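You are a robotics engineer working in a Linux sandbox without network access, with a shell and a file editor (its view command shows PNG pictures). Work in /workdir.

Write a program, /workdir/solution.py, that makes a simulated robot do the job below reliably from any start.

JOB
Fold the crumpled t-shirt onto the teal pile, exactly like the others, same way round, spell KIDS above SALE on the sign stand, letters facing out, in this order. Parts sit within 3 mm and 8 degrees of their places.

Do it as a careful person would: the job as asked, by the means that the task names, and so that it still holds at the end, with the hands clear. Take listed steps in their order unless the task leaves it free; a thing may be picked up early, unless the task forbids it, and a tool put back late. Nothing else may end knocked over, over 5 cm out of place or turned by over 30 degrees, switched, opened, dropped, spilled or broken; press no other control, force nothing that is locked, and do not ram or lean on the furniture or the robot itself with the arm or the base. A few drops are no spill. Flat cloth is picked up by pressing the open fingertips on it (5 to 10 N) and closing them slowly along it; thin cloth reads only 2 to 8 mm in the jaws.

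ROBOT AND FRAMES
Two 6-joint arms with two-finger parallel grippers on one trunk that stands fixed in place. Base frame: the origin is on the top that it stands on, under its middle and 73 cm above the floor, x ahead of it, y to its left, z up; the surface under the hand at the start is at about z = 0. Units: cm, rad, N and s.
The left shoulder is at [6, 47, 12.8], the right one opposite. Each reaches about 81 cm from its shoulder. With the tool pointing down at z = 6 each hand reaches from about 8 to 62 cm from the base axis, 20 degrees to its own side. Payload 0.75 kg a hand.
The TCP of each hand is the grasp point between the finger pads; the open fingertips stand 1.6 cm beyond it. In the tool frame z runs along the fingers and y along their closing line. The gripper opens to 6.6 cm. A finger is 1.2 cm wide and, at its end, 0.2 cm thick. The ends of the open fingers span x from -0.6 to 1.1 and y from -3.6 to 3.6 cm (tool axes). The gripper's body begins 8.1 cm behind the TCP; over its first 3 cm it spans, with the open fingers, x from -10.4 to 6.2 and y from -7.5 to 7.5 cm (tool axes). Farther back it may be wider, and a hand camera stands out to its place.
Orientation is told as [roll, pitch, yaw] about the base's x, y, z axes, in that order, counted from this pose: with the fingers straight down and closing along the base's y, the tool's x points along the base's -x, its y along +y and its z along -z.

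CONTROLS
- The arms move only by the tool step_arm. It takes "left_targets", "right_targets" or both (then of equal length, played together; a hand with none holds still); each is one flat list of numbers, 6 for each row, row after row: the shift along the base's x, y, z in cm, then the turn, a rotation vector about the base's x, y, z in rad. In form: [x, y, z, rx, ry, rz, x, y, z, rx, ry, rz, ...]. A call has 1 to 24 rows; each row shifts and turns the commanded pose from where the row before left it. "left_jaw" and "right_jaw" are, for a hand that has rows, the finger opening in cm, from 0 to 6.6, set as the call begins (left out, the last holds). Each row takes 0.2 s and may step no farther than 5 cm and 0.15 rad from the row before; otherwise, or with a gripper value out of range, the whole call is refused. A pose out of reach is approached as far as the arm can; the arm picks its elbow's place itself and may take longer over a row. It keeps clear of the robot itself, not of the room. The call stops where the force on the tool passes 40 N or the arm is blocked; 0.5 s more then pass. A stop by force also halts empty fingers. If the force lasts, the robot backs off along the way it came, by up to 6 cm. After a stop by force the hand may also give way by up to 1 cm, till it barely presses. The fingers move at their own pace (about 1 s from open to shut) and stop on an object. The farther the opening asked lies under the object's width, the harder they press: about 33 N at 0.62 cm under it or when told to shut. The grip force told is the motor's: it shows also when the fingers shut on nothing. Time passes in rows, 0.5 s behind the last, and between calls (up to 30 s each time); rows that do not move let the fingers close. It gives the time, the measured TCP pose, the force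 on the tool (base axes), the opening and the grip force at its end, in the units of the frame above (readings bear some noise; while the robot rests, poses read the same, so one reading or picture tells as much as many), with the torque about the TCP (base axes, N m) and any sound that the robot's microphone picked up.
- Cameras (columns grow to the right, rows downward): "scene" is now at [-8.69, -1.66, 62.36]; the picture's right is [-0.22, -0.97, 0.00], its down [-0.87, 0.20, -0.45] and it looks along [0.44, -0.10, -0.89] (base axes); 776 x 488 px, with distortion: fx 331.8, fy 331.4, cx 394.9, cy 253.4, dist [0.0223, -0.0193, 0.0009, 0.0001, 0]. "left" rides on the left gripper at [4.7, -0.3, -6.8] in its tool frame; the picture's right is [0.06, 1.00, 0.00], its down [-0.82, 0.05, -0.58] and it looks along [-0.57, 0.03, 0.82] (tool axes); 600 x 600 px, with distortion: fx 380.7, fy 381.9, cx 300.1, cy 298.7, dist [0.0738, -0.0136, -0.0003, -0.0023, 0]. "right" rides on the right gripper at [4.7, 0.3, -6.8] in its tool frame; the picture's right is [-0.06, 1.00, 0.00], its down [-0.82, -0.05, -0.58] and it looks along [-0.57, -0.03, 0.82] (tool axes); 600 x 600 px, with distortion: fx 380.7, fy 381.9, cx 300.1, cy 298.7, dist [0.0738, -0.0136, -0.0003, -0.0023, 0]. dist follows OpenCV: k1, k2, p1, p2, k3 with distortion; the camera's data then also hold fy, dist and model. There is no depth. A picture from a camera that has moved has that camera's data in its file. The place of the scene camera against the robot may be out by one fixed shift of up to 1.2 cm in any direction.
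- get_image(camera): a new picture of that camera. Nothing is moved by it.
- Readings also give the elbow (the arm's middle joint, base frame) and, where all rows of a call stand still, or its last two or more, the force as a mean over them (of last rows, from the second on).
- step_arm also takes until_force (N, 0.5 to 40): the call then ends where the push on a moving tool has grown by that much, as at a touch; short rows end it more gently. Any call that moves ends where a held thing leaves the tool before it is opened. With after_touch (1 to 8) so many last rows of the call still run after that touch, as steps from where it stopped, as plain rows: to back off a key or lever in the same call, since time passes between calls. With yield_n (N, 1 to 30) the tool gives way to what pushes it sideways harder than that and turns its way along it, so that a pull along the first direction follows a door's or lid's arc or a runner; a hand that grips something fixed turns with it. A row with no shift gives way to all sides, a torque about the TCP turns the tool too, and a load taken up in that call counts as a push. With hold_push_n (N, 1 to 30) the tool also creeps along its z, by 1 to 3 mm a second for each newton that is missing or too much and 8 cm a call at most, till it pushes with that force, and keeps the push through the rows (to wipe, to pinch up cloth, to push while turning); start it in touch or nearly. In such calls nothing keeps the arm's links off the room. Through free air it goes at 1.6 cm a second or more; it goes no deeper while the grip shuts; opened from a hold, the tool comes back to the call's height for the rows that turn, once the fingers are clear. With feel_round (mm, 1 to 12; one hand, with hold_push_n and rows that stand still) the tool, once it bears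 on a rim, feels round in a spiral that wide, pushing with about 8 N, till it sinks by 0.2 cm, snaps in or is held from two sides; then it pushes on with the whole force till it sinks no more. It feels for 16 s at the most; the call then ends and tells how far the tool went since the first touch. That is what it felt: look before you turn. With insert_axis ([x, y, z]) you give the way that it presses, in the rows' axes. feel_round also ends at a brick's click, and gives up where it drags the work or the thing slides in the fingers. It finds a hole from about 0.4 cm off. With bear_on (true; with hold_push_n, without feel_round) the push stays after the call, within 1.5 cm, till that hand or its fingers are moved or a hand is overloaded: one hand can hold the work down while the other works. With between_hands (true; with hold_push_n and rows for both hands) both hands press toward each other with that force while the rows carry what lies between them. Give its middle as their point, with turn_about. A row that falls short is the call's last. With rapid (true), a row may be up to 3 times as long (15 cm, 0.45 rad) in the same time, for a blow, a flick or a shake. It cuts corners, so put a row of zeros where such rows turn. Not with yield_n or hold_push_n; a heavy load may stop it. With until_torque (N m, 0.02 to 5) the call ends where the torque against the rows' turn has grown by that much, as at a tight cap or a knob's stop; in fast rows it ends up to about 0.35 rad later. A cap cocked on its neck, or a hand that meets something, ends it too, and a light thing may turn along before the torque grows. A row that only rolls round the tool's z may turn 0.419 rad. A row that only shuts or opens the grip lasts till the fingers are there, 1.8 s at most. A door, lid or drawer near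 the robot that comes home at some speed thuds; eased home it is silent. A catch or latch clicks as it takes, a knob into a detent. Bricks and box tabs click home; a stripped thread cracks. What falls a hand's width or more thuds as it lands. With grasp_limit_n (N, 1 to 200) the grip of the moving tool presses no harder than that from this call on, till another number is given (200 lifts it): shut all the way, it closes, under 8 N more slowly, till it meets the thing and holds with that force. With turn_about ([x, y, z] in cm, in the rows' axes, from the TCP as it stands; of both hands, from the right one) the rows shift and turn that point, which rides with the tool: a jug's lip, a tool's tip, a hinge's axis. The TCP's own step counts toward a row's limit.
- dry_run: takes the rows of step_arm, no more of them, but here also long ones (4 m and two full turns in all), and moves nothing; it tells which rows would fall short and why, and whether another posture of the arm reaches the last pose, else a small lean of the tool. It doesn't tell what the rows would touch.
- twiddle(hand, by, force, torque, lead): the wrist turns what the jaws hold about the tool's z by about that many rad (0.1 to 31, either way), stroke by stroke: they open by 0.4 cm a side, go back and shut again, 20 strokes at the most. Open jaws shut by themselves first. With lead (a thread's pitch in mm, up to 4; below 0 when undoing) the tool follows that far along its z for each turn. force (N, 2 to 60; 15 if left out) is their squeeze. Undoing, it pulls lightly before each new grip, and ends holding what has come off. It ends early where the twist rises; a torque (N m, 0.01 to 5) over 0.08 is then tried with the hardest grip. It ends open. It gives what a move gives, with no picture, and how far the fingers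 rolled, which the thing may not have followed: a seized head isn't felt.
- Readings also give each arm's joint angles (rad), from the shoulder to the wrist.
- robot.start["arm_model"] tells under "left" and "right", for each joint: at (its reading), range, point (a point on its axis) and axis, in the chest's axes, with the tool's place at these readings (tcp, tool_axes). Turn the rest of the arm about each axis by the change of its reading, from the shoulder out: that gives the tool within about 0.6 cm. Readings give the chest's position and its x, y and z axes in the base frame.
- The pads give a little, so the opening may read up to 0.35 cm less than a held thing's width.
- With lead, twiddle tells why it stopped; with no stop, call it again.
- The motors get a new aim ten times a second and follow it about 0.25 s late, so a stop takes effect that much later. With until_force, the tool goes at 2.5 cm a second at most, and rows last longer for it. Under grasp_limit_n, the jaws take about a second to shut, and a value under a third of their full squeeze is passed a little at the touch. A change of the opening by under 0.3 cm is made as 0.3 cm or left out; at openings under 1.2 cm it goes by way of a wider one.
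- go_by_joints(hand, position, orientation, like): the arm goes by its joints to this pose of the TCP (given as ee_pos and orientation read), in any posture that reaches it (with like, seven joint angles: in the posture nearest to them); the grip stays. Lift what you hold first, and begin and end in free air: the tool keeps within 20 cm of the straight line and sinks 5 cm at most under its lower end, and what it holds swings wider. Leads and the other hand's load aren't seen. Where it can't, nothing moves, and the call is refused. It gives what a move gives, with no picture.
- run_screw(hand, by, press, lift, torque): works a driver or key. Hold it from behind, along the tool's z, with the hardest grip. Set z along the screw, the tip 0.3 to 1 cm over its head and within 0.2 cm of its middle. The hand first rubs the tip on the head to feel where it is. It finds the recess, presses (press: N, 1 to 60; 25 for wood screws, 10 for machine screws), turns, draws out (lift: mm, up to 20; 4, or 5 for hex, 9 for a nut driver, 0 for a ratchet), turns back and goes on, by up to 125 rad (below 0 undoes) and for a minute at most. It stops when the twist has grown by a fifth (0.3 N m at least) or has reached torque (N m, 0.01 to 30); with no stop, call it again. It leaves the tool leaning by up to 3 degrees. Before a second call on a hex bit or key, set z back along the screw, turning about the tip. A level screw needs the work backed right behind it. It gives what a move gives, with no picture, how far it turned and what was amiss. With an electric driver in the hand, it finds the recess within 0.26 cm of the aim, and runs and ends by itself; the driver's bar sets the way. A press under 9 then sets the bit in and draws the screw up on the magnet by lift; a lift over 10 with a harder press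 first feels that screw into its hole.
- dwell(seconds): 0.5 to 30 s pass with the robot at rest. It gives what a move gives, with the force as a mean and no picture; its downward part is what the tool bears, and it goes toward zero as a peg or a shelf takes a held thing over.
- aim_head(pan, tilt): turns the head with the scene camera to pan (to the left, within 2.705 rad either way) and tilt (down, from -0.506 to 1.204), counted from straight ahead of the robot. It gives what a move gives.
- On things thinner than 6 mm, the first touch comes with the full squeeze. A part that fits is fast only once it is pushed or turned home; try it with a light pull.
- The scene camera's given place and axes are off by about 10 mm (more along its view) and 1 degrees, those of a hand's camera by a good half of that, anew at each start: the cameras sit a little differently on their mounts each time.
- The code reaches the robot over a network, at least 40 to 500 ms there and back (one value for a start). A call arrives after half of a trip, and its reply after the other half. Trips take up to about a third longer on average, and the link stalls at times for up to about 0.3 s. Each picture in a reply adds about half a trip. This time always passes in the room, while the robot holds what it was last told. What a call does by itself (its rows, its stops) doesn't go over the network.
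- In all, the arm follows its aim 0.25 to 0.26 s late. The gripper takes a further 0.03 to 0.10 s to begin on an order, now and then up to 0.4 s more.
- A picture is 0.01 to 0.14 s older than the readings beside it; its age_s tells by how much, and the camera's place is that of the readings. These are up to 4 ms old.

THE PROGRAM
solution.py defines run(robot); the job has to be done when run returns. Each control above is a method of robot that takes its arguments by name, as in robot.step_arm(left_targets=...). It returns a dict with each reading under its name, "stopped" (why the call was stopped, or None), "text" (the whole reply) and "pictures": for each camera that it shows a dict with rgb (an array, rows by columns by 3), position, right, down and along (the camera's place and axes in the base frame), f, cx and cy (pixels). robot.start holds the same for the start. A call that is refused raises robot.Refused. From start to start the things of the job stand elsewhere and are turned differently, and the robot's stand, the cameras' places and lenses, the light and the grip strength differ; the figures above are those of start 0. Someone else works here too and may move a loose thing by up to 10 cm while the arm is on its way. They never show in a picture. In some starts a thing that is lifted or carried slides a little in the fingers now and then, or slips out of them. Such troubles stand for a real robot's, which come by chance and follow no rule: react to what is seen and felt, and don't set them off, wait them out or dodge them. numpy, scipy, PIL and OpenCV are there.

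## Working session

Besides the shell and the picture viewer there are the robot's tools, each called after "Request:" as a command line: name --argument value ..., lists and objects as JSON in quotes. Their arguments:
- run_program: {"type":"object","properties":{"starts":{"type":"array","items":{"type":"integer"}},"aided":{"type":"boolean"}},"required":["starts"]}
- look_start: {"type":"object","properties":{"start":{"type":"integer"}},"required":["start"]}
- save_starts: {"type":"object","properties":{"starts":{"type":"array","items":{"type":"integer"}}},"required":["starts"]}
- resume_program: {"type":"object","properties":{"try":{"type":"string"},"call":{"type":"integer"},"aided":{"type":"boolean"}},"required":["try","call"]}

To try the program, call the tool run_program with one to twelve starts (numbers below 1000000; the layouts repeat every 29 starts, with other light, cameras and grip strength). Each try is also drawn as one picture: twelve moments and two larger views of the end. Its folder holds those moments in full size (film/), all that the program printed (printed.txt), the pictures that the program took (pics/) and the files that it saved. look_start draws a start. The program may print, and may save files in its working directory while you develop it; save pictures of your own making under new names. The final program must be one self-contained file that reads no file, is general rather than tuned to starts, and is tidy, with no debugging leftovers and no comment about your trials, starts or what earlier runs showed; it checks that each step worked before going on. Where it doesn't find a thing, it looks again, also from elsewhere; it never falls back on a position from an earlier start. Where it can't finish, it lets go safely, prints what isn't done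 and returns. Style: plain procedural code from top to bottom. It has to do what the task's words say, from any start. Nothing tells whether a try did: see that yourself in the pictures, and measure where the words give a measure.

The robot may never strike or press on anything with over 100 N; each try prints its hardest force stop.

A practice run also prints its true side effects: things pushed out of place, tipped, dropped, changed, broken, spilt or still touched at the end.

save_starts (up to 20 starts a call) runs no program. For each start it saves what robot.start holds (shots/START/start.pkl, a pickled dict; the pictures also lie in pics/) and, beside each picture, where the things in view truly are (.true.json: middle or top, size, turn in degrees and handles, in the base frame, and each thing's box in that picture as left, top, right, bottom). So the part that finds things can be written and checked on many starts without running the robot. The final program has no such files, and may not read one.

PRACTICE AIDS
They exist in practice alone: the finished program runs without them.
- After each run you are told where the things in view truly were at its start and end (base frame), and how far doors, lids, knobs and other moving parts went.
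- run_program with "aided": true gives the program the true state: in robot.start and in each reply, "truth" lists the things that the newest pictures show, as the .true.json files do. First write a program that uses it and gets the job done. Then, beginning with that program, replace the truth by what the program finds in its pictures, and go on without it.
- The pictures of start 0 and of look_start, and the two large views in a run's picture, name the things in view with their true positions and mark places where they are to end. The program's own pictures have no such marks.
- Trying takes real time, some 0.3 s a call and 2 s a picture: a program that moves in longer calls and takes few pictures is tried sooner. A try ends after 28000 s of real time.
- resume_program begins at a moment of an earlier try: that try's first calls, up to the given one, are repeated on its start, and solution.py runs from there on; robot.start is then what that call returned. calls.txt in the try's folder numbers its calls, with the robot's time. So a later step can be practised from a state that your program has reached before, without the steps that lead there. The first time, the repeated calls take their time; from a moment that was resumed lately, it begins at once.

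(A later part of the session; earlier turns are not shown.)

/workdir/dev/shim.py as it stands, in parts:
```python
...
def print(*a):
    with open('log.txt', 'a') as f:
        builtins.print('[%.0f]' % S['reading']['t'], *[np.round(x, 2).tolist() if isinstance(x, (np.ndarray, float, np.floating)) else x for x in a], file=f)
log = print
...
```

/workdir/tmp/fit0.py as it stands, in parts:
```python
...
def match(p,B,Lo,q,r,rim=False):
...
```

Request:
run_program --starts '[34,7,8,9,11,12,13,15,16,17,18,78]' --aided true

```text
start 34: the program ran to its end; ended at 722 s after 418 calls; force stops 0; side effects: sale tee is still touched; picture: runs/062_start34/film.png
truly, at the start (base frame, cm): teal t-shirt middle [30.2, 1.9, 3.0], its own corners (two of the hem, then the upper outer ends) [[31.0, -5.2, 0.2], [30.4, 0.3, 0.1], [40.4, 5.5, 0.1], [22.7, -4.1, 0.1]], the middle of its top edge [32.9, 10.6, 0.4], 20% lying open; sign stand middle [37.5, 30.7, 2.7], turned -96.0 degrees; letter block middle [39.9, -30.4, 2.0], turned -87.0 degrees; letter block middle [31.5, -35.2, 2.0], turned 96.0 degrees; letter block middle [39.9, -40.8, 2.0], turned -99.0 degrees; letter block middle [33.1, -25.2, 2.0], turned -83.0 degrees; letter block middle [33.1, -40.8, 2.0], turned -83.0 degrees; letter block middle [39.9, -35.6, 2.0], turned -83.0 degrees; letter block middle [33.1, -30.4, 2.0], turned -99.0 degrees; letter block middle [39.9, -25.2, 2.0], turned -99.0 degrees; letter tray middle [36.5, -33.0, 0.6], turned -90.0 degrees; orange shorts middle [56.7, -37.9, 3.6], its own corners (two of the hem, then the upper outer ends) [[61.5, -41.9, 0.5], [59.5, -30.9, 0.5], [61.8, -29.2, 3.0], [65.8, -42.2, 0.9]], the middle of its top edge [57.5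, -29.4, 4.9], 19% lying open; sorting tub middle [56.5, -37.0, 3.0], turned -90.0 degrees
truly, at the end (base frame, cm): teal t-shirt middle [30.0, 5.1, 1.2], its own corners (two of the hem, then the upper outer ends) [[33.3, 16.4, 0.9], [26.6, 18.8, 1.3], [49.6, 10.7, 0.8], [19.9, -16.0, 5.7]], the middle of its top edge [41.1, -9.0, 1.2], 57% lying open; sign stand middle [9.1, 27.2, 2.7], turned -85.0 degrees; letter block middle [39.9, -30.4, 2.0], turned -87.0 degrees; letter block middle [39.9, -40.8, 2.0], turned -99.0 degrees; letter block middle [33.1, -25.2, 2.0], turned -83.0 degrees; letter block middle [39.9, -35.6, 2.0], turned -83.0 degrees; letter block middle [33.1, -30.4, 2.0], turned -99.0 degrees; letter block middle [39.9, -25.2, 2.0], turned -99.0 degrees; letter tray middle [36.5, -33.0, 0.6], turned -90.0 degrees; folded teal t-shirt middle [32.8, 51.5, 1.0], turned -89.0 degrees; folded teal t-shirt middle [32.4, 51.9, 3.1], turned -88.0 degrees; sorting tub middle [56.5, -37.0, 3.0], turned -90.0 degrees; orange shorts middle [56.7, -37.9, 3.6], its own corners (two of the hem, then the upper outer ends) [[61.5, -41.9, 0.5], [59.5, -30.9, 0.5], [61.8, -29.2, 3.0], [65.8, -42.2, 0.9]], the middle of its top edge [57.5, -29.4, 4.9], 19% lying open

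start 7: the program ran to its end; ended at 717 s after 516 calls; force stops 3, the hardest at 40 N; side effects: none; picture: runs/062_start7/film.png
truly, at the start (base frame, cm): teal t-shirt middle [30.2, -8.1, 3.0], its own corners (two of the hem, then the upper outer ends) [[31.0, -15.2, 0.2], [30.4, -9.7, 0.1], [40.4, -4.5, 0.1], [22.7, -14.1, 0.1]], the middle of its top edge [32.9, 0.6, 0.4], 20% lying open; sign stand middle [31.8, 18.2, 2.7], turned -34.0 degrees; letter block middle [37.7, -41.7, 2.0], turned 80.0 degrees; letter block middle [33.1, -45.6, 2.0], turned -87.0 degrees; letter block middle [39.9, -50.8, 2.0], turned -99.0 degrees; letter block middle [33.1, -35.2, 2.0], turned -83.0 degrees; letter block middle [25.7, -50.7, 1.5], turned -174.0 degrees; letter block middle [39.9, -45.6, 2.0], turned -83.0 degrees; letter block middle [33.1, -40.4, 2.0], turned -99.0 degrees; letter block middle [39.9, -35.2, 2.0], turned -99.0 degrees; folded teal t-shirt middle [32.3, 42.5, 3.1], turned -89.0 degrees; folded teal t-shirt middle [32.5, 42.1, 1.0], turned -90.0 degrees; sorting tub middle [60.3, 36.1, 3.0], turned -95.0 degrees; letter tray middle [36.5, -43.0, 0.6], turned -90.0 degrees; orange shorts middle [56.7, -47.9, 3.6], its own corners (two of the hem, then the upper outer ends) [[61.5, -51.9, 0.5], [59.5, -40.9, 0.5], [61.8, -39.2, 3.0], [65.8, -52.2, 0.9]], the middle of its top edge [57.5, -39.4, 4.9], 19% lying open
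truly, at the end (base frame, cm): teal t-shirt middle [31.9, 46.5, 4.4], its own corners (two of the hem, then the upper outer ends) [[38.7, 50.0, 5.0], [36.4, 43.5, 5.5], [34.7, 34.4, 4.4], [30.5, 52.8, 3.3]], the middle of its top edge [44.9, 47.8, 4.1], 29% lying open; sign stand middle [32.1, 18.0, 2.7], turned -36.0 degrees; letter block middle [37.7, 17.5, 6.1], turned -36.0 degrees; letter block middle [29.3, 16.6, 2.3], turned -36.0 degrees; letter block middle [31.8, 14.8, 2.3], turned -36.0 degrees; letter block middle [34.4, 12.9, 2.3], turned -36.0 degrees; letter block middle [29.8, 23.1, 6.1], turned -36.0 degrees; letter block middle [32.5, 21.2, 6.1], turned -36.0 degrees; letter block middle [35.1, 19.3, 6.1], turned -37.0 degrees; letter block middle [26.5, 18.5, 2.3], turned -36.0 degrees; folded teal t-shirt middle [34.0, 41.4, 3.1], turned -96.0 degrees; folded teal t-shirt middle [33.1, 41.1, 1.0], turned -92.0 degrees; letter tray middle [36.5, -43.0, 0.6], turned -90.0 degrees; orange shorts middle [56.7, -47.9, 3.6], its own corners (two of the hem, then the upper outer ends) [[61.5, -51.9, 0.5], [59.5, -40.9, 0.5], [61.8, -39.2, 3.0], [65.8, -52.2, 0.9]], the middle of its top edge [57.5, -39.4, 4.9], 19% lying open; sorting tub middle [56.5, -47.0, 3.0], turned -90.0 degrees

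start 8: the program ran to its end; ended at 721 s after 399 calls; force stops 0; side effects: sale tee is still touched; picture: runs/062_start8/film.png
truly, at the start (base frame, cm): teal t-shirt middle [30.2, -3.1, 3.0], its own corners (two of the hem, then the upper outer ends) [[31.0, -10.2, 0.2], [30.4, -4.7, 0.1], [40.4, 0.5, 0.1], [22.7, -9.1, 0.1]], the middle of its top edge [32.9, 5.6, 0.4], 20% lying open; sign stand middle [37.5, 26.5, 2.7], turned -90.0 degrees; letter block middle [38.9, -33.2, 2.0], turned -82.0 degrees; letter block middle [32.7, -39.0, 2.0], turned -82.0 degrees; letter block middle [39.9, -43.5, 2.0], turned -94.0 degrees; letter block middle [31.7, -28.7, 2.0], turned -78.0 degrees; letter block middle [24.6, -42.0, 1.5], turned 103.0 degrees; letter block middle [39.4, -38.4, 2.0], turned -78.0 degrees; letter block middle [32.2, -33.8, 2.0], turned -94.0 degrees; letter block middle [38.4, -28.0, 2.0], turned -94.0 degrees; letter tray middle [35.8, -36.1, 0.6], turned -85.0 degrees; orange shorts middle [56.7, -42.9, 3.6], its own corners (two of the hem, then the upper outer ends) [[61.5, -46.9, 0.5], [59.5, -35.9, 0.5], [61.8, -34.2, 3.0], [65.8, -47.2, 0.9]], the middle of its top edge [57.5, -34.4, 4.9], 19% lying open; sorting tub middle [56.5, -42.0, 3.0], turned -90.0 degrees
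truly, at the end (base frame, cm): teal t-shirt middle [27.4, 3.7, 1.3], its own corners (two of the hem, then the upper outer ends) [[31.6, 16.0, 0.5], [24.8, 4.1, 3.4], [38.9, 14.1, 0.1], [19.5, -14.7, 2.6]], the middle of its top edge [38.5, -8.2, 0.4], 49% lying open; sign stand middle [8.2, 26.4, 2.7], turned -92.0 degrees; letter block middle [38.9, -33.2, 2.0], turned -82.0 degrees; letter block middle [39.9, -43.5, 2.0], turned -94.0 degrees; letter block middle [24.6, -42.0, 1.5], turned 103.0 degrees; letter block middle [39.4, -38.4, 2.0], turned -78.0 degrees; letter block middle [38.4, -28.0, 2.0], turned -94.0 degrees; letter tray middle [35.8, -36.1, 0.6], turned -85.0 degrees; folded teal t-shirt middle [32.3, 46.3, 3.1], turned -89.0 degrees; folded teal t-shirt middle [32.5, 45.9, 1.0], turned -90.0 degrees

start 9: the program ran to its end; ended at 723 s after 371 calls; force stops 0; side effects: sale tee is still touched; picture: runs/062_start9/film.png
truly, at the start (base frame, cm): teal t-shirt middle [30.2, -3.1, 3.0], its own corners (two of the hem, then the upper outer ends) [[31.0, -10.2, 0.2], [30.4, -4.7, 0.1], [40.4, 0.5, 0.1], [22.7, -9.1, 0.1]], the middle of its top edge [32.9, 5.6, 0.4], 20% lying open; sign stand middle [32.6, 25.3, 2.7], turned -70.0 degrees; letter block middle [39.9, -35.4, 2.0], turned -87.0 degrees; letter block middle [33.1, -40.6, 2.0], turned -87.0 degrees; letter block middle [39.9, -45.8, 2.0], turned -99.0 degrees; letter block middle [33.1, -30.2, 2.0], turned -83.0 degrees; letter block middle [25.6, -36.3, 1.5], turned 43.0 degrees; letter block middle [39.9, -40.6, 2.0], turned -83.0 degrees; letter block middle [33.1, -35.4, 2.0], turned -99.0 degrees; letter block middle [39.9, -30.2, 2.0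], turned -99.0 degrees; letter tray middle [36.5, -38.0, 0.6], turned -90.0 degrees; orange shorts middle [56.7, -42.9, 3.6], its own corners (two of the hem, then the upper outer ends) [[61.5, -46.9, 0.5], [59.5, -35.9, 0.5], [61.8, -34.2, 3.0], [65.8, -47.2, 0.9]], the middle of its top edge [57.5, -34.4, 4.9], 19% lying open; sorting tub middle [56.5, -42.0, 3.0], turned -90.0 degrees
truly, at the end (base frame, cm): teal t-shirt middle [39.3, -1.4, 26.0], its own corners (two of the hem, then the upper outer ends) [[34.7, -16.5, 27.1], [36.7, -19.1, 29.9], [39.4, -7.0, 7.9], [40.3, 16.8, 38.5]], the middle of its top edge [41.7, 12.9, 21.5], 25% lying open; sign stand middle [9.9, 27.5, 2.7], turned -92.0 degrees; letter block middle [39.9, -35.4, 2.0], turned -87.0 degrees; letter block middle [33.1, -40.6, 2.0], turned -87.0 degrees; letter block middle [39.9, -45.8, 2.0], turned -99.0 degrees; letter block middle [33.1, -30.2, 2.0], turned -83.0 degrees; letter block middle [25.6, -36.3, 1.5], turned 43.0 degrees; letter block middle [39.9, -40.6, 2.0], turned -83.0 degrees; letter block middle [33.1, -35.4, 2.0], turned -99.0 degrees; letter block middle [39.9, -30.2, 2.0], turned -99.0 degrees; letter tray middle [36.5, -38.0, 0.6], turned -90.0 degrees

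start 11: the program ran to its end; ended at 721 s after 361 calls; force stops 0; side effects: sale tee is still touched; picture: runs/062_start11/film.png
truly, at the start (base frame, cm): teal t-shirt middle [30.2, 1.9, 3.0], its own corners (two of the hem, then the upper outer ends) [[31.0, -5.2, 0.2], [30.4, 0.3, 0.1], [40.4, 5.5, 0.1], [22.7, -4.1, 0.1]], the middle of its top edge [32.9, 10.6, 0.4], 20% lying open; sign stand middle [37.8, 27.8, 2.7], turned 92.0 degrees; letter block middle [39.9, -30.4, 2.0], turned -87.0 degrees; letter block middle [33.1, -35.6, 2.0], turned -87.0 degrees; letter block middle [39.9, -40.8, 2.0], turned -99.0 degrees; letter block middle [33.1, -25.2, 2.0], turned -83.0 degrees; letter block middle [25.6, -32.3, 1.5], turned -73.0 degrees; letter block middle [39.9, -35.6, 2.0], turned -83.0 degrees; letter block middle [34.6, -31.1, 2.0], turned 84.0 degrees; letter block middle [39.9, -25.2, 2.0], turned -99.0 degrees; letter tray middle [36.5, -33.0, 0.6], turned -90.0 degrees; sorting tub middle [57.3, 37.5, 3.0], turned -90.0 degrees
truly, at the end (base frame, cm): teal t-shirt middle [29.1, 0.8, 1.3], its own corners (two of the hem, then the upper outer ends) [[31.4, 21.7, 0.2], [29.1, 20.0, 1.4], [41.0, -10.2, 0.2], [25.3, 2.9, 0.1]], the middle of its top edge [17.0, -14.2, 0.2], 54% lying open; sign stand middle [9.2, 27.1, 2.7], turned -92.0 degrees; letter block middle [39.9, -30.4, 2.0], turned -87.0 degrees; letter block middle [33.1, -35.6, 2.0], turned -87.0 degrees; letter block middle [39.9, -40.8, 2.0], turned -99.0 degrees; letter block middle [33.1, -25.2, 2.0], turned -83.0 degrees; letter block middle [25.6, -32.3, 1.5], turned -73.0 degrees; letter block middle [39.9, -35.6, 2.0], turned -83.0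 degrees; letter block middle [34.6, -31.1, 2.0], turned 84.0 degrees; letter block middle [39.9, -25.2, 2.0], turned -99.0 degrees; letter tray middle [36.5, -33.0, 0.6], turned -90.0 degrees; folded teal t-shirt middle [31.9, 50.2, 1.0], turned -88.0 degrees; folded teal t-shirt middle [31.5, 50.5, 3.1], turned -87.0 degrees; sorting tub middle [56.5, -37.0, 3.0], turned -90.0 degrees; orange shorts middle [56.7, -37.9, 3.6], its own corners (two of the hem, then the upper outer ends) [[61.5, -41.9, 0.5], [59.5, -30.9, 0.5], [61.8, -29.2, 3.0], [65.8, -42.2, 0.9]], the middle of its top edge [57.5, -29.4, 4.9], 19% lying open; sorting tub middle [56.6, 39.8, 3.0], turned -91.0 degrees

start 12: the program ran to its end; ended at 722 s after 452 calls; force stops 0; side effects: none; picture: runs/062_start12/film.png
truly, at the start (base frame, cm): teal t-shirt middle [30.2, 1.9, 3.0], its own corners (two of the hem, then the upper outer ends) [[31.0, -5.2, 0.2], [30.4, 0.3, 0.1], [40.4, 5.5, 0.1], [22.7, -4.1, 0.1]], the middle of its top edge [32.9, 10.6, 0.4], 20% lying open; sign stand middle [36.2, 28.7, 2.7], turned 173.0 degrees; letter block middle [39.9, -30.4, 2.0], turned -87.0 degrees; letter block middle [33.1, -35.6, 2.0], turned -87.0 degrees; letter block middle [39.9, -40.8, 2.0], turned -99.0 degrees; letter block middle [33.1, -25.2, 2.0], turned -83.0 degrees; letter block middle [26.5, -33.1, 1.5], turned -10.0 degrees; letter block middle [39.9, -35.6, 2.0], turned -83.0 degrees; letter block middle [33.1, -30.4, 2.0], turned -99.0 degrees; letter block middle [39.9, -25.2, 2.0], turned -99.0 degrees; letter tray middle [36.5, -33.0, 0.6], turned -90.0 degrees; orange shorts middle [56.7, -37.9, 3.6], its own corners (two of the hem,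 then the upper outer ends) [[61.5, -41.9, 0.5], [59.5, -30.9, 0.5], [61.8, -29.2, 3.0], [65.8, -42.2, 0.9]], the middle of its top edge [57.5, -29.4, 4.9], 19% lying open; sorting tub middle [56.5, -37.0, 3.0], turned -90.0 degrees
truly, at the end (base frame, cm): teal t-shirt middle [35.8, 2.2, 1.0], its own corners (two of the hem, then the upper outer ends) [[56.2, 4.6, 1.9], [54.3, 0.3, 2.1], [27.6, 7.2, 2.4], [25.4, 5.5, 1.5]], the middle of its top edge [16.6, 4.5, 0.2], 46% lying open; sign stand middle [1.5, 22.8, 2.7], turned -83.0 degrees; letter block middle [39.9, -30.4, 2.0], turned -87.0 degrees; letter block middle [33.1, -35.6, 2.0], turned -87.0 degrees; letter block middle [39.9, -40.8, 2.0], turned -99.0 degrees; letter block middle [33.1, -25.2, 2.0], turned -83.0 degrees; letter block middle [26.5, -33.1, 1.5], turned -10.0 degrees; letter block middle [39.9, -35.6, 2.0], turned -83.0 degrees; letter block middle [33.1, -30.4, 2.0], turned -99.0 degrees; letter block middle [39.9, -25.2, 2.0], turned -99.0 degrees; folded teal t-shirt middle [31.6, 50.8, 3.1], turned -81.0 degrees; folded teal t-shirt middle [32.0, 51.0, 1.0], turned -83.0 degrees; letter tray middle [36.5, -33.0, 0.6], turned -90.0 degrees; orange shorts middle [56.7, -37.9, 3.6], its own corners (two of the hem, then the upper outer ends) [[61.5, -41.9, 0.5], [59.5, -30.9, 0.5], [61.8, -29.2, 3.0], [65.8, -42.2, 0.9]], the middle of its top edge [57.5, -29.4, 4.9], 19% lying open; sorting tub middle [56.5, -37.0, 3.0], turned -90.0 degrees

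start 13: the program ran to its end; ended at 721 s after 401 calls; force stops 0; side effects: sale tee is still touched; picture: runs/062_start13/film.png
truly, at the start (base frame, cm): teal t-shirt middle [30.2, -3.1, 3.0], its own corners (two of the hem, then the upper outer ends) [[31.0, -10.2, 0.2], [30.4, -4.7, 0.1], [40.4, 0.5, 0.1], [22.7, -9.1, 0.1]], the middle of its top edge [32.9, 5.6, 0.4], 20% lying open; sign stand middle [34.5, 23.2, 2.7], turned -134.0 degrees; letter block middle [39.9, -35.4, 2.0], turned -87.0 degrees; letter block middle [33.1, -40.6, 2.0], turned -87.0 degrees; letter block middle [39.9, -45.8, 2.0], turned -99.0 degrees; letter block middle [33.1, -30.2, 2.0], turned -83.0 degrees; letter block middle [25.3, -38.2, 1.5], turned -114.0 degrees; letter block middle [39.9, -40.6, 2.0], turned -83.0 degrees; letter block middle [33.1, -35.4, 2.0], turned -99.0 degrees; letter block middle [39.9, -30.2, 2.0], turned -99.0 degrees; folded teal t-shirt middle [32.1, 45.9, 3.1], turned -94.0 degrees; folded teal t-shirt middle [32.3, 45.0, 1.0], turned -96.0 degrees; letter tray middle [36.5, -38.0, 0.6], turned -90.0 degrees; sorting tub middle [59.6, 36.6, 3.0], turned -87.0 degrees; orange shorts middle [56.7, -42.9, 3.6], its own corners (two of the hem, then the upper outer ends) [[61.5, -46.9, 0.5], [59.5, -35.9, 0.5], [61.8, -34.2, 3.0], [65.8, -47.2, 0.9]], the middle of its top edge [57.5, -34.4, 4.9], 19% lying open; sorting tub middle [56.5, -42.0, 3.0], turned -90.0 degrees
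truly, at the end (base frame, cm): teal t-shirt middle [27.7, -4.4, 1.6], its own corners (two of the hem, then the upper outer ends) [[19.9, 17.7, 2.8], [43.3, 6.8, 0.6], [29.4, -4.9, 3.8], [40.6, -8.6, 0.2]], the middle of its top edge [19.6, -22.8, 2.9], 43% lying open; sign stand middle [8.8, 27.5, 2.7], turned -89.0 degrees; letter block middle [39.9, -45.8, 2.0], turned -99.0 degrees; letter block middle [33.1, -30.2, 2.0], turned -83.0 degrees; letter block middle [25.3, -38.2, 1.5], turned -114.0 degrees; letter block middle [39.9, -40.6, 2.0], turned -83.0 degrees; letter block middle [39.9, -30.2, 2.0], turned -99.0 degrees; letter tray middle [36.5, -38.0, 0.6], turned -90.0 degrees; sorting tub middle [59.6, 36.6, 3.0], turned -87.0 degrees; sorting tub middle [56.5, -42.0, 3.0], turned -90.0 degrees; folded teal t-shirt middle [32.3, 45.0, 1.0], turned -96.0 degrees; folded teal t-shirt middle [32.1, 45.9, 3.1], turned -94.0 degrees; orange shorts middle [56.7, -42.9, 3.6], its own corners (two of the hem, then the upper outer ends) [[61.5, -46.9, 0.5], [59.5, -35.9, 0.5], [61.8, -34.2, 3.0], [65.8, -47.2, 0.9]], the middle of its top edge [57.5, -34.4, 4.9], 19% lying open

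start 15: the program ran to its end; ended at 722 s after 447 calls; force stops 0; side effects: sale tee is still touched; picture: runs/062_start15/film.png
truly, at the start (base frame, cm): teal t-shirt middle [32.8, -4.9, 3.0], its own corners (two of the hem, then the upper outer ends) [[32.0, 2.2, 0.2], [32.6, -3.3, 0.1], [22.6, -8.5, 0.1], [40.3, 1.1, 0.1]], the middle of its top edge [30.1, -13.6, 0.4], 20% lying open; sign stand middle [34.7, 24.8, 2.7], turned -9.0 degrees; letter block middle [41.2, -34.6, 2.0], turned -32.0 degrees; letter block middle [33.1, -40.6, 2.0], turned -87.0 degrees; letter block middle [39.9, -45.8, 2.0], turned -99.0 degrees; letter block middle [33.1, -30.2, 2.0], turned -83.0 degrees; letter block middle [25.4, -36.2, 1.5], turned -174.0 degrees; letter block middle [40.7, -39.2, 2.0], turned -110.0 degrees; letter block middle [33.1, -35.4, 2.0], turned -99.0 degrees; letter block middle [39.9, -30.2, 2.0], turned -99.0 degrees; letter tray middle [36.5, -38.0, 0.6], turned -90.0 degrees; orange shorts middle [56.7, -42.9, 3.6], its own corners (two of the hem, then the upper outer ends) [[61.5, -46.9, 0.5], [59.5, -35.9, 0.5], [61.8, -34.2, 3.0], [65.8, -47.2, 0.9]], the middle of its top edge [57.5, -34.4, 4.9], 19% lying open; sorting tub middle [56.5, -42.0, 3.0], turned -90.0 degrees; sorting tub middle [58.2, 32.0, 3.0], turned -96.0 degrees
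truly, at the end (base frame, cm): teal t-shirt middle [26.7, -2.2, 1.0], its own corners (two of the hem, then the upper outer ends) [[31.8, 13.1, 2.1], [35.2, -15.7, 1.2], [28.2, -17.4, 0.1], [26.9, 9.7, 0.4]], the middle of its top edge [38.5, -1.5, 0.2], 44% lying open; sign stand middle [8.7, 26.5, 2.7], turned -88.0 degrees; letter block middle [41.2, -34.6, 2.0], turned -32.0 degrees; letter block middle [39.9, -45.8, 2.0], turned -99.0 degrees; letter block middle [33.1, -30.2, 2.0], turned -83.0 degrees; letter block middle [25.4, -36.2, 1.5], turned -174.0 degrees; letter block middle [40.7, -39.2, 2.0], turned -110.0 degrees; letter block middle [33.1, -35.4, 2.0], turned -99.0 degrees; letter block middle [39.9, -30.2, 2.0], turned -99.0 degrees; letter tray middle [36.5, -38.0, 0.6], turned -90.0 degrees; folded teal t-shirt middle [31.6, 46.6, 3.1], turned -88.0 degrees; folded teal t-shirt middle [32.1, 46.2, 1.0], turned -89.0 degrees; sorting tub middle [56.5, -42.0, 3.0], turned -90.0 degrees

start 16: the program ran to its end; ended at 308 s after 188 calls; force stops 2, the hardest at 40 N; side effects: sale tee pile was pushed out of place; sale tee pile was pushed out of place; picture: runs/062_start16/film.png
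truly, at the start (base frame, cm): teal t-shirt middle [32.8, -9.9, 3.0], its own corners (two of the hem, then the upper outer ends) [[32.0, -2.8, 0.2], [32.6, -8.3, 0.1], [22.6, -13.5, 0.1], [40.3, -3.9, 0.1]], the middle of its top edge [30.1, -18.6, 0.4], 20% lying open; sign stand middle [32.7, 20.8, 2.7], turned -10.0 degrees; letter block middle [38.5, -38.8, 2.0], turned -87.0 degrees; letter block middle [31.7, -44.0, 2.0], turned -87.0 degrees; letter block middle [38.6, -49.2, 2.0], turned -99.0 degrees; letter block middle [31.7, -33.6, 2.0], turned -83.0 degrees; letter block middle [26.4, -44.6, 1.5], turned 115.0 degrees; letter block middle [35.8, -43.5, 2.0], turned 44.0 degrees; letter block middle [31.7, -38.8, 2.0], turned -99.0 degrees; letter block middle [38.5, -33.6, 2.0], turned -99.0 degrees; folded teal t-shirt middle [32.1, 41.2, 3.1], turned -89.0 degrees; folded teal t-shirt middle [32.4, 40.8, 1.0], turned -90.0 degrees; letter tray middle [35.1, -41.4, 0.6], turned -90.0 degrees; orange shorts middle [56.7, -47.9, 3.6], its own corners (two of the hem, then the upper outer ends) [[61.5, -51.9, 0.5], [59.5, -40.9, 0.5], [61.8, -39.2, 3.0], [65.8, -52.2, 0.9]], the middle of its top edge [57.5, -39.4, 4.9], 19% lying open; sorting tub middle [58.0, 33.0, 3.0], turned -93.0 degrees; sorting tub middle [56.5, -47.0, 3.0], turned -90.0 degrees
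truly, at the end (base frame, cm): teal t-shirt middle [49.5, -3.8, 1.6], its own corners (two of the hem, then the upper outer ends) [[55.8, -4.3, 1.5], [52.7, -5.8, 1.8], [51.9, -13.5, 0.1], [49.6, 1.7, 0.9]], the middle of its top edge [61.8, -3.7, 0.2], 30% lying open; sign stand middle [9.0, 27.3, 2.7], turned -91.0 degrees; letter block middle [38.5, -38.8, 2.0], turned -87.0 degrees; letter block middle [31.7, -44.0, 2.0], turned -87.0 degrees; letter block middle [38.6, -49.2, 2.0], turned -99.0 degrees; letter block middle [31.7, -33.6, 2.0], turned -83.0 degrees; letter block middle [26.4, -44.6, 1.5], turned 115.0 degrees; letter block middle [35.8, -43.5, 2.0], turned 44.0 degrees; letter block middle [31.7, -38.8, 2.0], turned -99.0 degrees; letter block middle [38.5, -33.6, 2.0], turned -99.0 degrees; letter tray middle [35.1, -41.4, 0.6], turned -90.0 degrees; orange shorts middle [56.7, -47.9, 3.6], its own corners (two of the hem, then the upper outer ends) [[61.5, -51.9, 0.5], [59.5, -40.9, 0.5], [61.8, -39.2, 3.0], [65.8, -52.2, 0.9]], the middle of its top edge [57.5, -39.4, 4.9], 19% lying open; sorting tub middle [56.5, -47.0, 3.0], turned -90.0 degrees

start 17: the program ran to its end; ended at 720 s after 436 calls; force stops 0; side effects: none; picture: runs/062_start17/film.png
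truly, at the start (base frame, cm): teal t-shirt middle [30.2, 1.9, 3.0], its own corners (two of the hem, then the upper outer ends) [[31.0, -5.2, 0.2], [30.4, 0.3, 0.1], [40.4, 5.5, 0.1], [22.7, -4.1, 0.1]], the middle of its top edge [32.9, 10.6, 0.4], 20% lying open; sign stand middle [37.5, 31.5, 2.7], turned -90.0 degrees; letter block middle [39.9, -30.4, 2.0], turned -87.0 degrees; letter block middle [35.7, -34.1, 2.0], turned 2.0 degrees; letter block middle [39.9, -40.8, 2.0], turned -99.0 degrees; letter block middle [33.1, -25.2, 2.0], turned -83.0 degrees; letter block middle [33.1, -40.8, 2.0], turned -83.0 degrees; letter block middle [39.9, -35.6, 2.0], turned -83.0 degrees; letter block middle [33.1, -30.4, 2.0], turned -99.0 degrees; letter block middle [39.9, -25.2, 2.0], turned -99.0 degrees; letter tray middle [36.5, -33.0, 0.6], turned -90.0 degrees; orange shorts middle [56.7, -37.9, 3.6], its own corners (two of the hem, then the upper outer ends) [[61.5, -41.9, 0.5], [59.5, -30.9, 0.5], [61.8, -29.2, 3.0], [65.8, -42.2, 0.9]], the middle of its top edge [57.5, -29.4, 4.9], 19% lying open; sorting tub middle [56.5, -37.0, 3.0], turned -90.0 degrees
truly, at the end (base frame, cm): teal t-shirt middle [30.6, 1.1, 1.3], its own corners (two of the hem, then the upper outer ends) [[48.3, 14.0, 0.5], [49.9, -4.8, 0.9], [17.0, -9.5, 0.7], [25.8, 0.4, 0.1]], the middle of its top edge [23.9, -8.1, 1.9], 45% lying open; sign stand middle [9.0, 26.9, 2.7], turned -91.0 degrees; letter block middle [39.9, -30.4, 2.0], turned -87.0 degrees; letter block middle [35.7, -34.1, 2.0], turned 2.0 degrees; letter block middle [39.9, -40.8, 2.0], turned -99.0 degrees; letter block middle [33.1, -25.2, 2.0], turned -83.0 degrees; letter block middle [33.1, -40.8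, 2.0], turned -83.0 degrees; letter block middle [39.9, -35.6, 2.0], turned -83.0 degrees; letter block middle [33.1, -30.4, 2.0], turned -99.0 degrees; letter tray middle [36.5, -33.0, 0.6], turned -90.0 degrees; sorting tub middle [56.5, -37.0, 3.0], turned -90.0 degrees; orange shorts middle [56.7, -37.9, 3.6], its own corners (two of the hem, then the upper outer ends) [[61.5, -41.9, 0.5], [59.5, -30.9, 0.5], [61.8, -29.2, 3.0], [65.8, -42.2, 0.9]], the middle of its top edge [57.5, -29.4, 4.9], 19% lying open

start 18: the program ran to its end; ended at 911 s after 613 calls; force stops 4, the hardest at 40 N; side effects: none; picture: runs/062_start18/film.png
truly, at the start (base frame, cm): teal t-shirt middle [30.2, -8.1, 3.0], its own corners (two of the hem, then the upper outer ends) [[31.0, -15.2, 0.2], [30.4, -9.7, 0.1], [40.4, -4.5, 0.1], [22.7, -14.1, 0.1]], the middle of its top edge [32.9, 0.6, 0.4], 20% lying open; sign stand middle [34.7, 16.5, 2.7], turned 3.0 degrees; letter block middle [39.9, -40.4, 2.0], turned -87.0 degrees; letter block middle [33.1, -45.6, 2.0], turned -87.0 degrees; letter block middle [39.9, -50.8, 2.0], turned -99.0 degrees; letter block middle [33.1, -35.2, 2.0], turned -83.0 degrees; letter block middle [26.8, -43.9, 1.5], turned 32.0 degrees; letter block middle [39.9, -45.6, 2.0], turned -83.0 degrees; letter block middle [33.1, -40.4, 2.0], turned -99.0 degrees; letter block middle [39.9, -35.2, 2.0], turned -99.0 degrees; folded teal t-shirt middle [31.3, 40.5, 3.1], turned -81.0 degrees; folded teal t-shirt middle [31.7, 40.6, 1.0], turned -82.0 degrees; sorting tub middle [58.6, 36.0, 3.0], turned -90.0 degrees; letter tray middle [36.5, -43.0, 0.6], turned -90.0 degrees
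truly, at the end (base frame, cm): teal t-shirt middle [28.8, 40.3, 5.3], its own corners (two of the hem, then the upper outer ends) [[33.2, 45.6, 5.0], [34.7, 34.4, 5.1], [33.6, 28.5, 3.6], [26.7, 49.7, 4.7]], the middle of its top edge [41.0, 43.7, 4.3], 34% lying open; sign stand middle [35.4, 16.1, 2.7], turned 4.0 degrees; letter block middle [39.9, 19.2, 6.1], turned 3.0 degrees; letter block middle [33.9, 13.2, 2.3], turned 4.0 degrees; letter block middle [37.1, 13.4, 2.3], turned 4.0 degrees; letter block middle [40.3, 13.7, 2.3], turned 4.0 degrees; letter block middle [30.4, 18.5, 6.1], turned 5.0 degrees; letter block middle [33.7, 18.8, 6.1], turned 4.0 degrees; letter block middle [36.7, 19.0, 6.1], turned 4.0 degrees; letter block middle [30.8, 12.9, 2.3], turned 3.0 degrees; folded teal t-shirt middle [30.6, 39.0, 3.1], turned -82.0 degrees; folded teal t-shirt middle [31.2, 39.1, 1.0], turned -78.0 degrees; letter tray middle [36.5, -43.0, 0.6], turned -90.0 degrees; orange shorts middle [56.7, -47.9, 3.6], its own corners (two of the hem, then the upper outer ends) [[61.5, -51.9, 0.5], [59.5, -40.9, 0.5], [61.8, -39.2, 3.0], [65.8, -52.2, 0.9]], the middle of its top edge [57.5, -39.4, 4.9], 19% lying open; sorting tub middle [56.5, -47.0, 3.0], turned -90.0 degrees

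start 78: the program ran to its end; ended at 722 s after 411 calls; force stops 0; side effects: sale tee is still touched; picture: runs/062_start78/film.png
truly, at the start (base frame, cm): teal t-shirt middle [27.8, -4.9, 3.0], its own corners (two of the hem, then the upper outer ends) [[27.0, 2.2, 0.2], [27.6, -3.3, 0.1], [17.6, -8.5, 0.1], [35.3, 1.1, 0.1]], the middle of its top edge [25.1, -13.6, 0.4], 20% lying open; sign stand middle [32.5, 26.5, 2.7], turned -90.0 degrees; letter block middle [34.9, -35.4, 2.0], turned -87.0 degrees; letter block middle [28.1, -40.6, 2.0], turned -87.0 degrees; letter block middle [34.9, -45.8, 2.0], turned -99.0 degrees; letter block middle [28.1, -30.2, 2.0], turned -83.0 degrees; letter block middle [20.2, -36.5, 1.5], turned 123.0 degrees; letter block middle [34.9, -40.6, 2.0], turned -83.0 degrees; letter block middle [28.1, -35.4, 2.0], turned -99.0 degrees; letter block middle [34.9, -30.2, 2.0], turned -99.0 degrees; letter tray middle [31.5, -38.0, 0.6], turned -90.0 degrees; orange shorts middle [51.7, -42.9, 3.6], its own corners (two of the hem, then the upper outer ends) [[56.5, -46.9, 0.5], [54.5, -35.9, 0.5], [56.8, -34.2, 3.0], [60.8, -47.2, 0.9]], the middle of its top edge [52.5, -34.4, 4.9], 19% lying open; sorting tub middle [51.5, -42.0, 3.0], turned -90.0 degrees
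truly, at the end (base frame, cm): teal t-shirt middle [28.0, -4.4, 1.2], its own corners (two of the hem, then the upper outer ends) [[42.3, 7.6, 0.2], [18.5, 21.8, 0.7], [39.3, -4.3, 0.2], [34.3, -21.9, 0.7]], the middle of its top edge [24.4, -22.8, 4.0], 57% lying open; sign stand middle [9.1, 25.6, 2.7], turned -95.0 degrees; letter block middle [34.9, -35.4, 2.0], turned -87.0 degrees; letter block middle [28.1, -40.6, 2.0], turned -87.0 degrees; letter block middle [20.2, -36.5, 1.5], turned 123.0 degrees; letter block middle [34.9, -30.2, 2.0], turned -99.0 degrees; letter tray middle [31.5, -38.0, 0.6], turned -90.0 degrees; sorting tub middle [55.4, 37.7, 3.0], turned -89.0 degrees; sorting tub middle [51.5, -42.0, 3.0], turned -90.0 degrees; orange shorts middle [51.7, -42.9, 3.6], its own corners (two of the hem, then the upper outer ends) [[56.5, -46.9, 0.5], [54.5, -35.9, 0.5], [56.8, -34.2, 3.0], [60.8, -47.2, 0.9]], the middle of its top edge [52.5, -34.4, 4.9], 19% lying open; folded teal t-shirt middle [29.2, 47.0, 3.1], turned -89.0 degrees; folded teal t-shirt middle [29.5, 46.5, 1.0], turned -90.0 degrees
```

```bash
cd /workdir/tmp; cat > ev.sh <<'EOF'
# compact event list: sh ev.sh RUN_startN
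grep -v 'down\|\] nip\|sag\|TRUE\|over \|leg \|touch\|hover\|held\|aim\|see \|grip\|ink\|stand \[' /workdir/runs/$1/log.txt | python -c "
import sys,re
o=[]
for l in sys.stdin:
    l=l.strip().replace(', ',',')
    if 'LETTER' in l: break
    m=re.match(r'\[(\d+)\] (\w+)(.*)',l)
    t,k,r=m.groups()
    if k=='laid': a=r.split(); o.append('%s L%d%s'%(t,float(a[0]),'d' if a[1]=='True' else 'u')) if a[0][0].isdigit() else None
    elif k=='hem': o.append('h'+r.split()[-1][1:])
    else: o.append('\n  '+l[:150]+'\n')
print(re.sub(r'\n\s*\n','\n',' '.join(o)))
"
EOF
for s in 34 8 9 11 12 13; do echo "== $s"; sh ev.sh 062_start$s; done
```

```text
== 34
114 L42u h.85 142 L40u h.0 188 L37u h.74 211 L34d h.98 h.99 
  [237] pose [19.96,4.07,0.0,-0.02] length 37.2 body 14.73 sleeves 17.91 22.1 tips [-36.89,5.85] [-37.49,-4.02]
 271 L39u h.0 320 L35u h.98 368 L28d h.68 396 L25u h.75 420 L22u h.73 448 L20u h.65 475 L44u h.83 502 L43d h.99 h.99 
  [527] pose [17.81,2.95,0.0,-0.03] length 39.42 body 14.92 sleeves 20.77 18.8 tips [-39.71,3.1] [-39.03,-7.22]
 564 L36u h.0 612 L29u h.99 656 L29u h.99 699 L29u h.75 722 L34d h.89 
  [722] LATE

== 8
117 L38d h.86 145 L41u h.98 193 L38u h.8 221 L40d h.98 h.98 
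  [250] pose [17.21,7.78,0.0,-0.19] length 40.74 body 15.09 sleeves 18.9 22.47 tips [-40.99,2.0] [-40.25,-8.29]
 292 L38u h.97 343 L32u h.97 392 L34u h.97 438 L29u h.97 484 L29d h.96 h.97 
  [511] pose [17.34,7.0,0.0,-0.18] length 40.61 body 15.19 sleeves 17.74 22.86 tips [-40.91,3.67] [-40.25,-6.88]
 546 L37u h.98 595 L32u h.97 640 L30u h.86 664 L29u h.87 693 L36d h.67 718 L30d h.83 
  [721] LATE

== 9
141 L40d h.86 186 L42u h.95 243 L36u h.77 289 L40d h.95 h.95 h.97 
  [336] pose [16.62,3.01,0.0,-0.15] length 41.3 body 15.2 sleeves 19.27 23.31 tips [-41.44,2.18] [-40.95,-8.07]
  [340] the cloth has slipped
 418 L42u h.86 446 L42d h.96 h.96 h.99 
  [497] pose [13.55,-3.62,0.0,0.04] length 43.9 body 15.36 sleeves 19.38 18.7 tips [-44.03,5.66] [-43.76,-4.84]
  [526] excess left -0.52
  [548] excess right 0.72
  [550] excess right -0.28
  [559] strip [14.47,-0.5,0.0,-0.04] 42.49 [7.2,7.9,8.3,8.5,8.9,9.3,9.7,9.6,9.7,9.5,10.2,10.1,9.7,9.9,10.0,10.1,10.2,10.4]
  [580] drift -0.03
  [598] bundle [52.54,-2.44,0.0,-0.13] [24.57,22.49] 0.97 1.43 [2.89,1.83] -0.1
  [598] sun 12.97 2.19
  [598] the fold is not neat
 672 L35d h.75 700 L30u h.79 
  [722] LATE

== 11
147 L41d h.87 180 L43u h.97 243 L39u h.82 271 L41d h.97 h.98 
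  [301] pose [14.68,-0.0,0.0,0.09] length 42.72 body 15.5 sleeves 24.72 17.93 tips [-42.63,4.24] [-42.79,-6.04]
  [363] excess left 0.13
  [390] excess right 1.27
  [392] excess right -0.82
  [402] strip [16.09,3.62,0.0,0.02] 40.6 [7.3,7.5,7.7,7.8,8.0,8.5,8.5,8.6,8.6,10.2,10.5,10.6,10.7,10.7,10.5,10.6,10.4,9.7]
  [424] drift 0.0
  [444] bundle [52.87,3.39,0.0,-0.0] [22.18,22.68] 0.96 3.13 [2.27,1.45] -0.11
  [444] sun 12.4 1.85
  [444] the fold is not neat
 531 L33u h.61 560 L24u h.63 588 L28u h.54 617 L20u h.69 647 L25u h.81 676 L24d h.75 705 L32u h.84 
  [721] LATE

== 12
119 L42d h.85 141 L42u h.97 186 L38u h.87 211 L42d h.97 h.98 
  [236] pose [17.2,8.45,0.0,-0.19] length 40.82 body 15.13 sleeves 18.13 23.43 tips [-40.97,2.83] [-40.54,-7.36]
 268 L38u h.99 314 L34u h.96 356 L30u h.77 378 L26u h.68 401 L20u h.68 424 L20u h.55 450 L22u h.84 475 L35u h.71 
  [487] the hem does not come to lie open
 556 L39d h.83 583 L40u h.98 626 L35d h.98 h.99 
  [650] pose [14.33,2.54,0.0,-0.01] length 42.77 body 15.22 sleeves 18.83 22.17 tips [-42.84,4.04] [-42.67,-6.58]
  [673] excess left -1.87
  [696] excess right 0.9
  [697] excess right -0.43
  [704] strip [15.41,4.07,0.0,-0.05] 41.25 [6.2,6.7,6.9,7.2,7.4,7.8,8.0,8.2,8.0,8.8,9.1,9.4,9.7,10.0,9.9,9.7,9.5,8.8]
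  [704] the sides are not folded straight
  [722] LATE

== 13
123 L36u h.86 148 L35u h.97 197 L29d h.72 241 L23u h.87 265 L34u h.83 290 L31d h.86 319 L37u h.86 344 L35u h.94 
  [358] the hem does not come to lie open
 431 L41d h.86 459 L43u h.97 511 L38u h.79 539 L40d h.97 h.97 
  [565] pose [17.97,2.85,0.0,-0.15] length 39.98 body 15.21 sleeves 18.38 20.83 tips [-39.95,3.58] [-39.95,-6.88]
 603 L36u h.98 658 L35u h.84 686 L31u h.85 710 L37u h.79 
  [721] LATE
```

```bash
cd /workdir/tmp; for s in 15 16 17 78 7 18; do echo "== $s"; sh ev.sh 062_start$s; done
```

```text
== 15
117 L34d h.71 139 L27d h.89 162 L33u h.73 184 L35u h.83 209 L31d h.74 231 L26u h.8 254 L28d h.85 276 L36u h.67 
  [290] the hem does not come to lie open
 357 L32u h.88 379 L34u h.74 402 L38u h.62 427 L39u h.01 474 L38d h.82 497 L37u h.81 520 L42d h.86 542 L35u h.67 
  [557] the hem does not come to lie open
 626 L32u h.0 671 L29u h.81 694 L27u h.67 716 L26u h.9 
  [721] LATE

== 16
122 L35d h.0 h.0 
  [154] pose [14.43,-4.21,0.0,-0.01] length 42.77 body 15.59 sleeves 20.32 18.93 tips [-43.12,4.39] [-42.41,-5.78]
  [181] excess left 1.0
  [183] excess left 0.44
  [205] excess right 1.33
  [206] excess right -0.73
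  [215] strip [15.17,-1.48,0.0,-0.05] 41.6 [7.8,8.5,8.5,8.7,8.9,9.2,9.0,8.7,8.4,8.5,9.5,10.3,10.6,10.8,11.0,10.8,10.4,9.4]
  [234] drift 0.0
  [252] bundle [51.98,-3.63,0.0,-0.0] [22.9,20.64] 0.99 1.09 [1.49,0.32] -0.2
  [252] sun 13.48 1.04
  [275] STOP stopped in row 3 (left hand): F at 40 N  [] [33.13,38.29,3.57,1.42,-0.03,-0.26]
  [278] STOP stopped in row 3 (left hand): F at 40 N  [] [32.32,30.89,3.56,1.39,-0.04,-0.26]
  [304] Stopped: cannot find the pile. Not done: fold the shirt onto the pile,spell the sign,put the sign back and check it.

== 17
107 L44d h.85 129 L41u h.97 
  [159] STOP  ['row 1 (row 1: the arm would meet the other arm; short by 1.7 cm and 0.'] [29.89,-5.98,10.06,-1.16,0.05,-0.11]
 182 L40u h.83 207 L43d h.99 h.99 
  [231] pose [17.05,6.82,0.0,-0.13] length 40.34 body 14.83 sleeves 18.99 19.56 tips [-40.62,2.77] [-39.93,-7.48]
 263 L35u h.99 310 L37u h.84 333 L36u h.96 375 L28d h.7 398 L25u h.54 434 L20u h.67 456 L20u h.76 479 L20u h.59 
  [493] the hem does not come to lie open
 562 L34d h.78 
  [628] the cloth cannot be picked up
 690 L30u h.76 712 L31u h.96 
  [720] LATE

== 78

  [35] the stand is not where it was
 135 L36d h.81 161 L37u h.67 185 L37u h.52 214 L41u h.75 239 L36u h.6 265 L40u h.61 312 L29d h.87 337 L39u h.86 
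  [353] the hem does not come to lie open
 421 L34u h.79 446 L27u h.67 472 L22u h.6 502 L20u h.53 528 L21u h.55 553 L20u h.61 600 L20u h.55 625 L29u h.78 
  [642] the hem does not come to lie open
 713 L40u h.78 
  [722] LATE

== 7
112 L43d h.87 135 L43u h.99 182 L40u h.82 205 L42d h.99 h.0 
  [231] pose [13.8,-5.51,0.0,0.04] length 43.33 body 15.32 sleeves 21.0 19.11 tips [-43.33,4.37] [-43.32,-5.84]
  [255] excess left -0.0
  [287] excess right 1.14
  [289] excess right 0.57
  [298] strip [14.56,-5.07,0.0,0.04] 42.05 [8.1,8.5,8.8,8.8,9.1,9.2,9.4,9.3,9.1,8.6,8.8,8.9,9.1,9.5,9.6,9.7,9.8,8.9]
  [315] drift 0.0
  [332] bundle [51.22,-3.53,0.0,0.02] [22.89,19.28] 1.0 0.67 [0.87,-0.01] -0.15
  [332] sun 14.14 0.52
  [353] STOP stopped in row 3 (left hand): F at 40 N  [] [34.06,37.57,3.42,1.34,-0.04,-0.26]
  [356] STOP stopped in row 3 (left hand): F at 40 N  [] [32.35,28.69,3.55,1.34,-0.04,-0.27]
  [359] STOP stopped in row 3 (left hand): F at 40 N  [] [30.08,20.51,3.85,1.39,-0.03,-0.27]
  [368] pile [27.25,-1.61,0.0,-0.07] goal [25.78,-3.92,0.0,0.02]
  [384] shown [2.41,0.32] -0.02
  [386] shown [1.55,0.09] 0.02
  [394] shown [-0.03,0.01] -0.03
  [420] pile [31.45,24.69,0.0,-0.22] home [33.44,42.74,0.0,-0.02]
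  [447] pile [34.11,42.42,0.0,-0.08] home [33.44,42.74,0.0,-0.02]

== 18
119 L37u h.67 145 L32u h.86 174 L45d h.99 h.99 
  [205] pose [13.94,-5.55,0.0,0.04] length 43.17 body 15.5 sleeves 20.78 18.52 tips [-43.23,4.79] [-43.11,-5.36]
  [231] excess left 0.09
  [265] excess right 1.61
  [266] excess right -0.76
  [274] strip [14.41,-3.24,0.0,0.0] 42.14 [8.2,8.5,8.4,8.4,8.2,7.9,7.9,8.1,8.8,9.0,9.3,9.8,10.6,10.9,11.4,11.6,11.6,11.2]
  [274] the sides are not folded straight
 346 L45u h.84 370 L43d h.0 h.0 
  [397] pose [14.04,-4.61,0.0,0.0] length 43.0 body 15.49 sleeves 18.32 18.69 tips [-43.14,4.76] [-42.86,-5.21]
  [423] excess left 1.37
  [425] excess left 0.21
  [445] excess right 1.23
  [446] excess right -0.74
  [454] strip [14.48,-2.95,0.0,-0.04] 42.1 [9.0,9.4,9.4,9.3,9.2,9.4,9.6,10.0,10.0,8.6,9.1,9.1,9.1,9.4,9.4,9.4,9.9,9.8]
  [473] drift 0.0
  [490] bundle [51.95,-4.53,0.0,-0.08] [22.93,20.73] 0.98 0.63 [1.21,0.04] -0.07
  [490] sun 13.84 0.29
  [513] STOP stopped in row 3 (left hand): F at 40 N  [] [33.76,35.82,3.48,1.4,-0.02,-0.27]
  [516] STOP stopped in row 3 (left hand): F at 40 N  [] [32.65,29.02,3.76,1.39,-0.03,-0.27]
  [519] STOP stopped in row 3 (left hand): F at 40 N  [] [31.6,22.12,3.95,1.39,-0.03,-0.27]
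  [524] STOP stopped in row 3 (left hand): F at 40 N  [] [28.84,9.11,4.03,1.49,-0.0,-0.29]
  [529] pile [28.95,-0.78,0.0,-0.09] goal [26.58,-2.38,0.0,-0.08]
  [546] shown [1.38,0.47] 0.04
  [548] shown [1.71,-0.13] -0.03
  [557] shown [-0.22,-0.38] -0.02
  [586] pile [33.2,24.61,0.0,-0.14] home [32.32,40.48,0.0,0.16]
  [616] pile [31.62,40.84,0.0,0.15] home [32.32,40.48,0.0,0.16]
```

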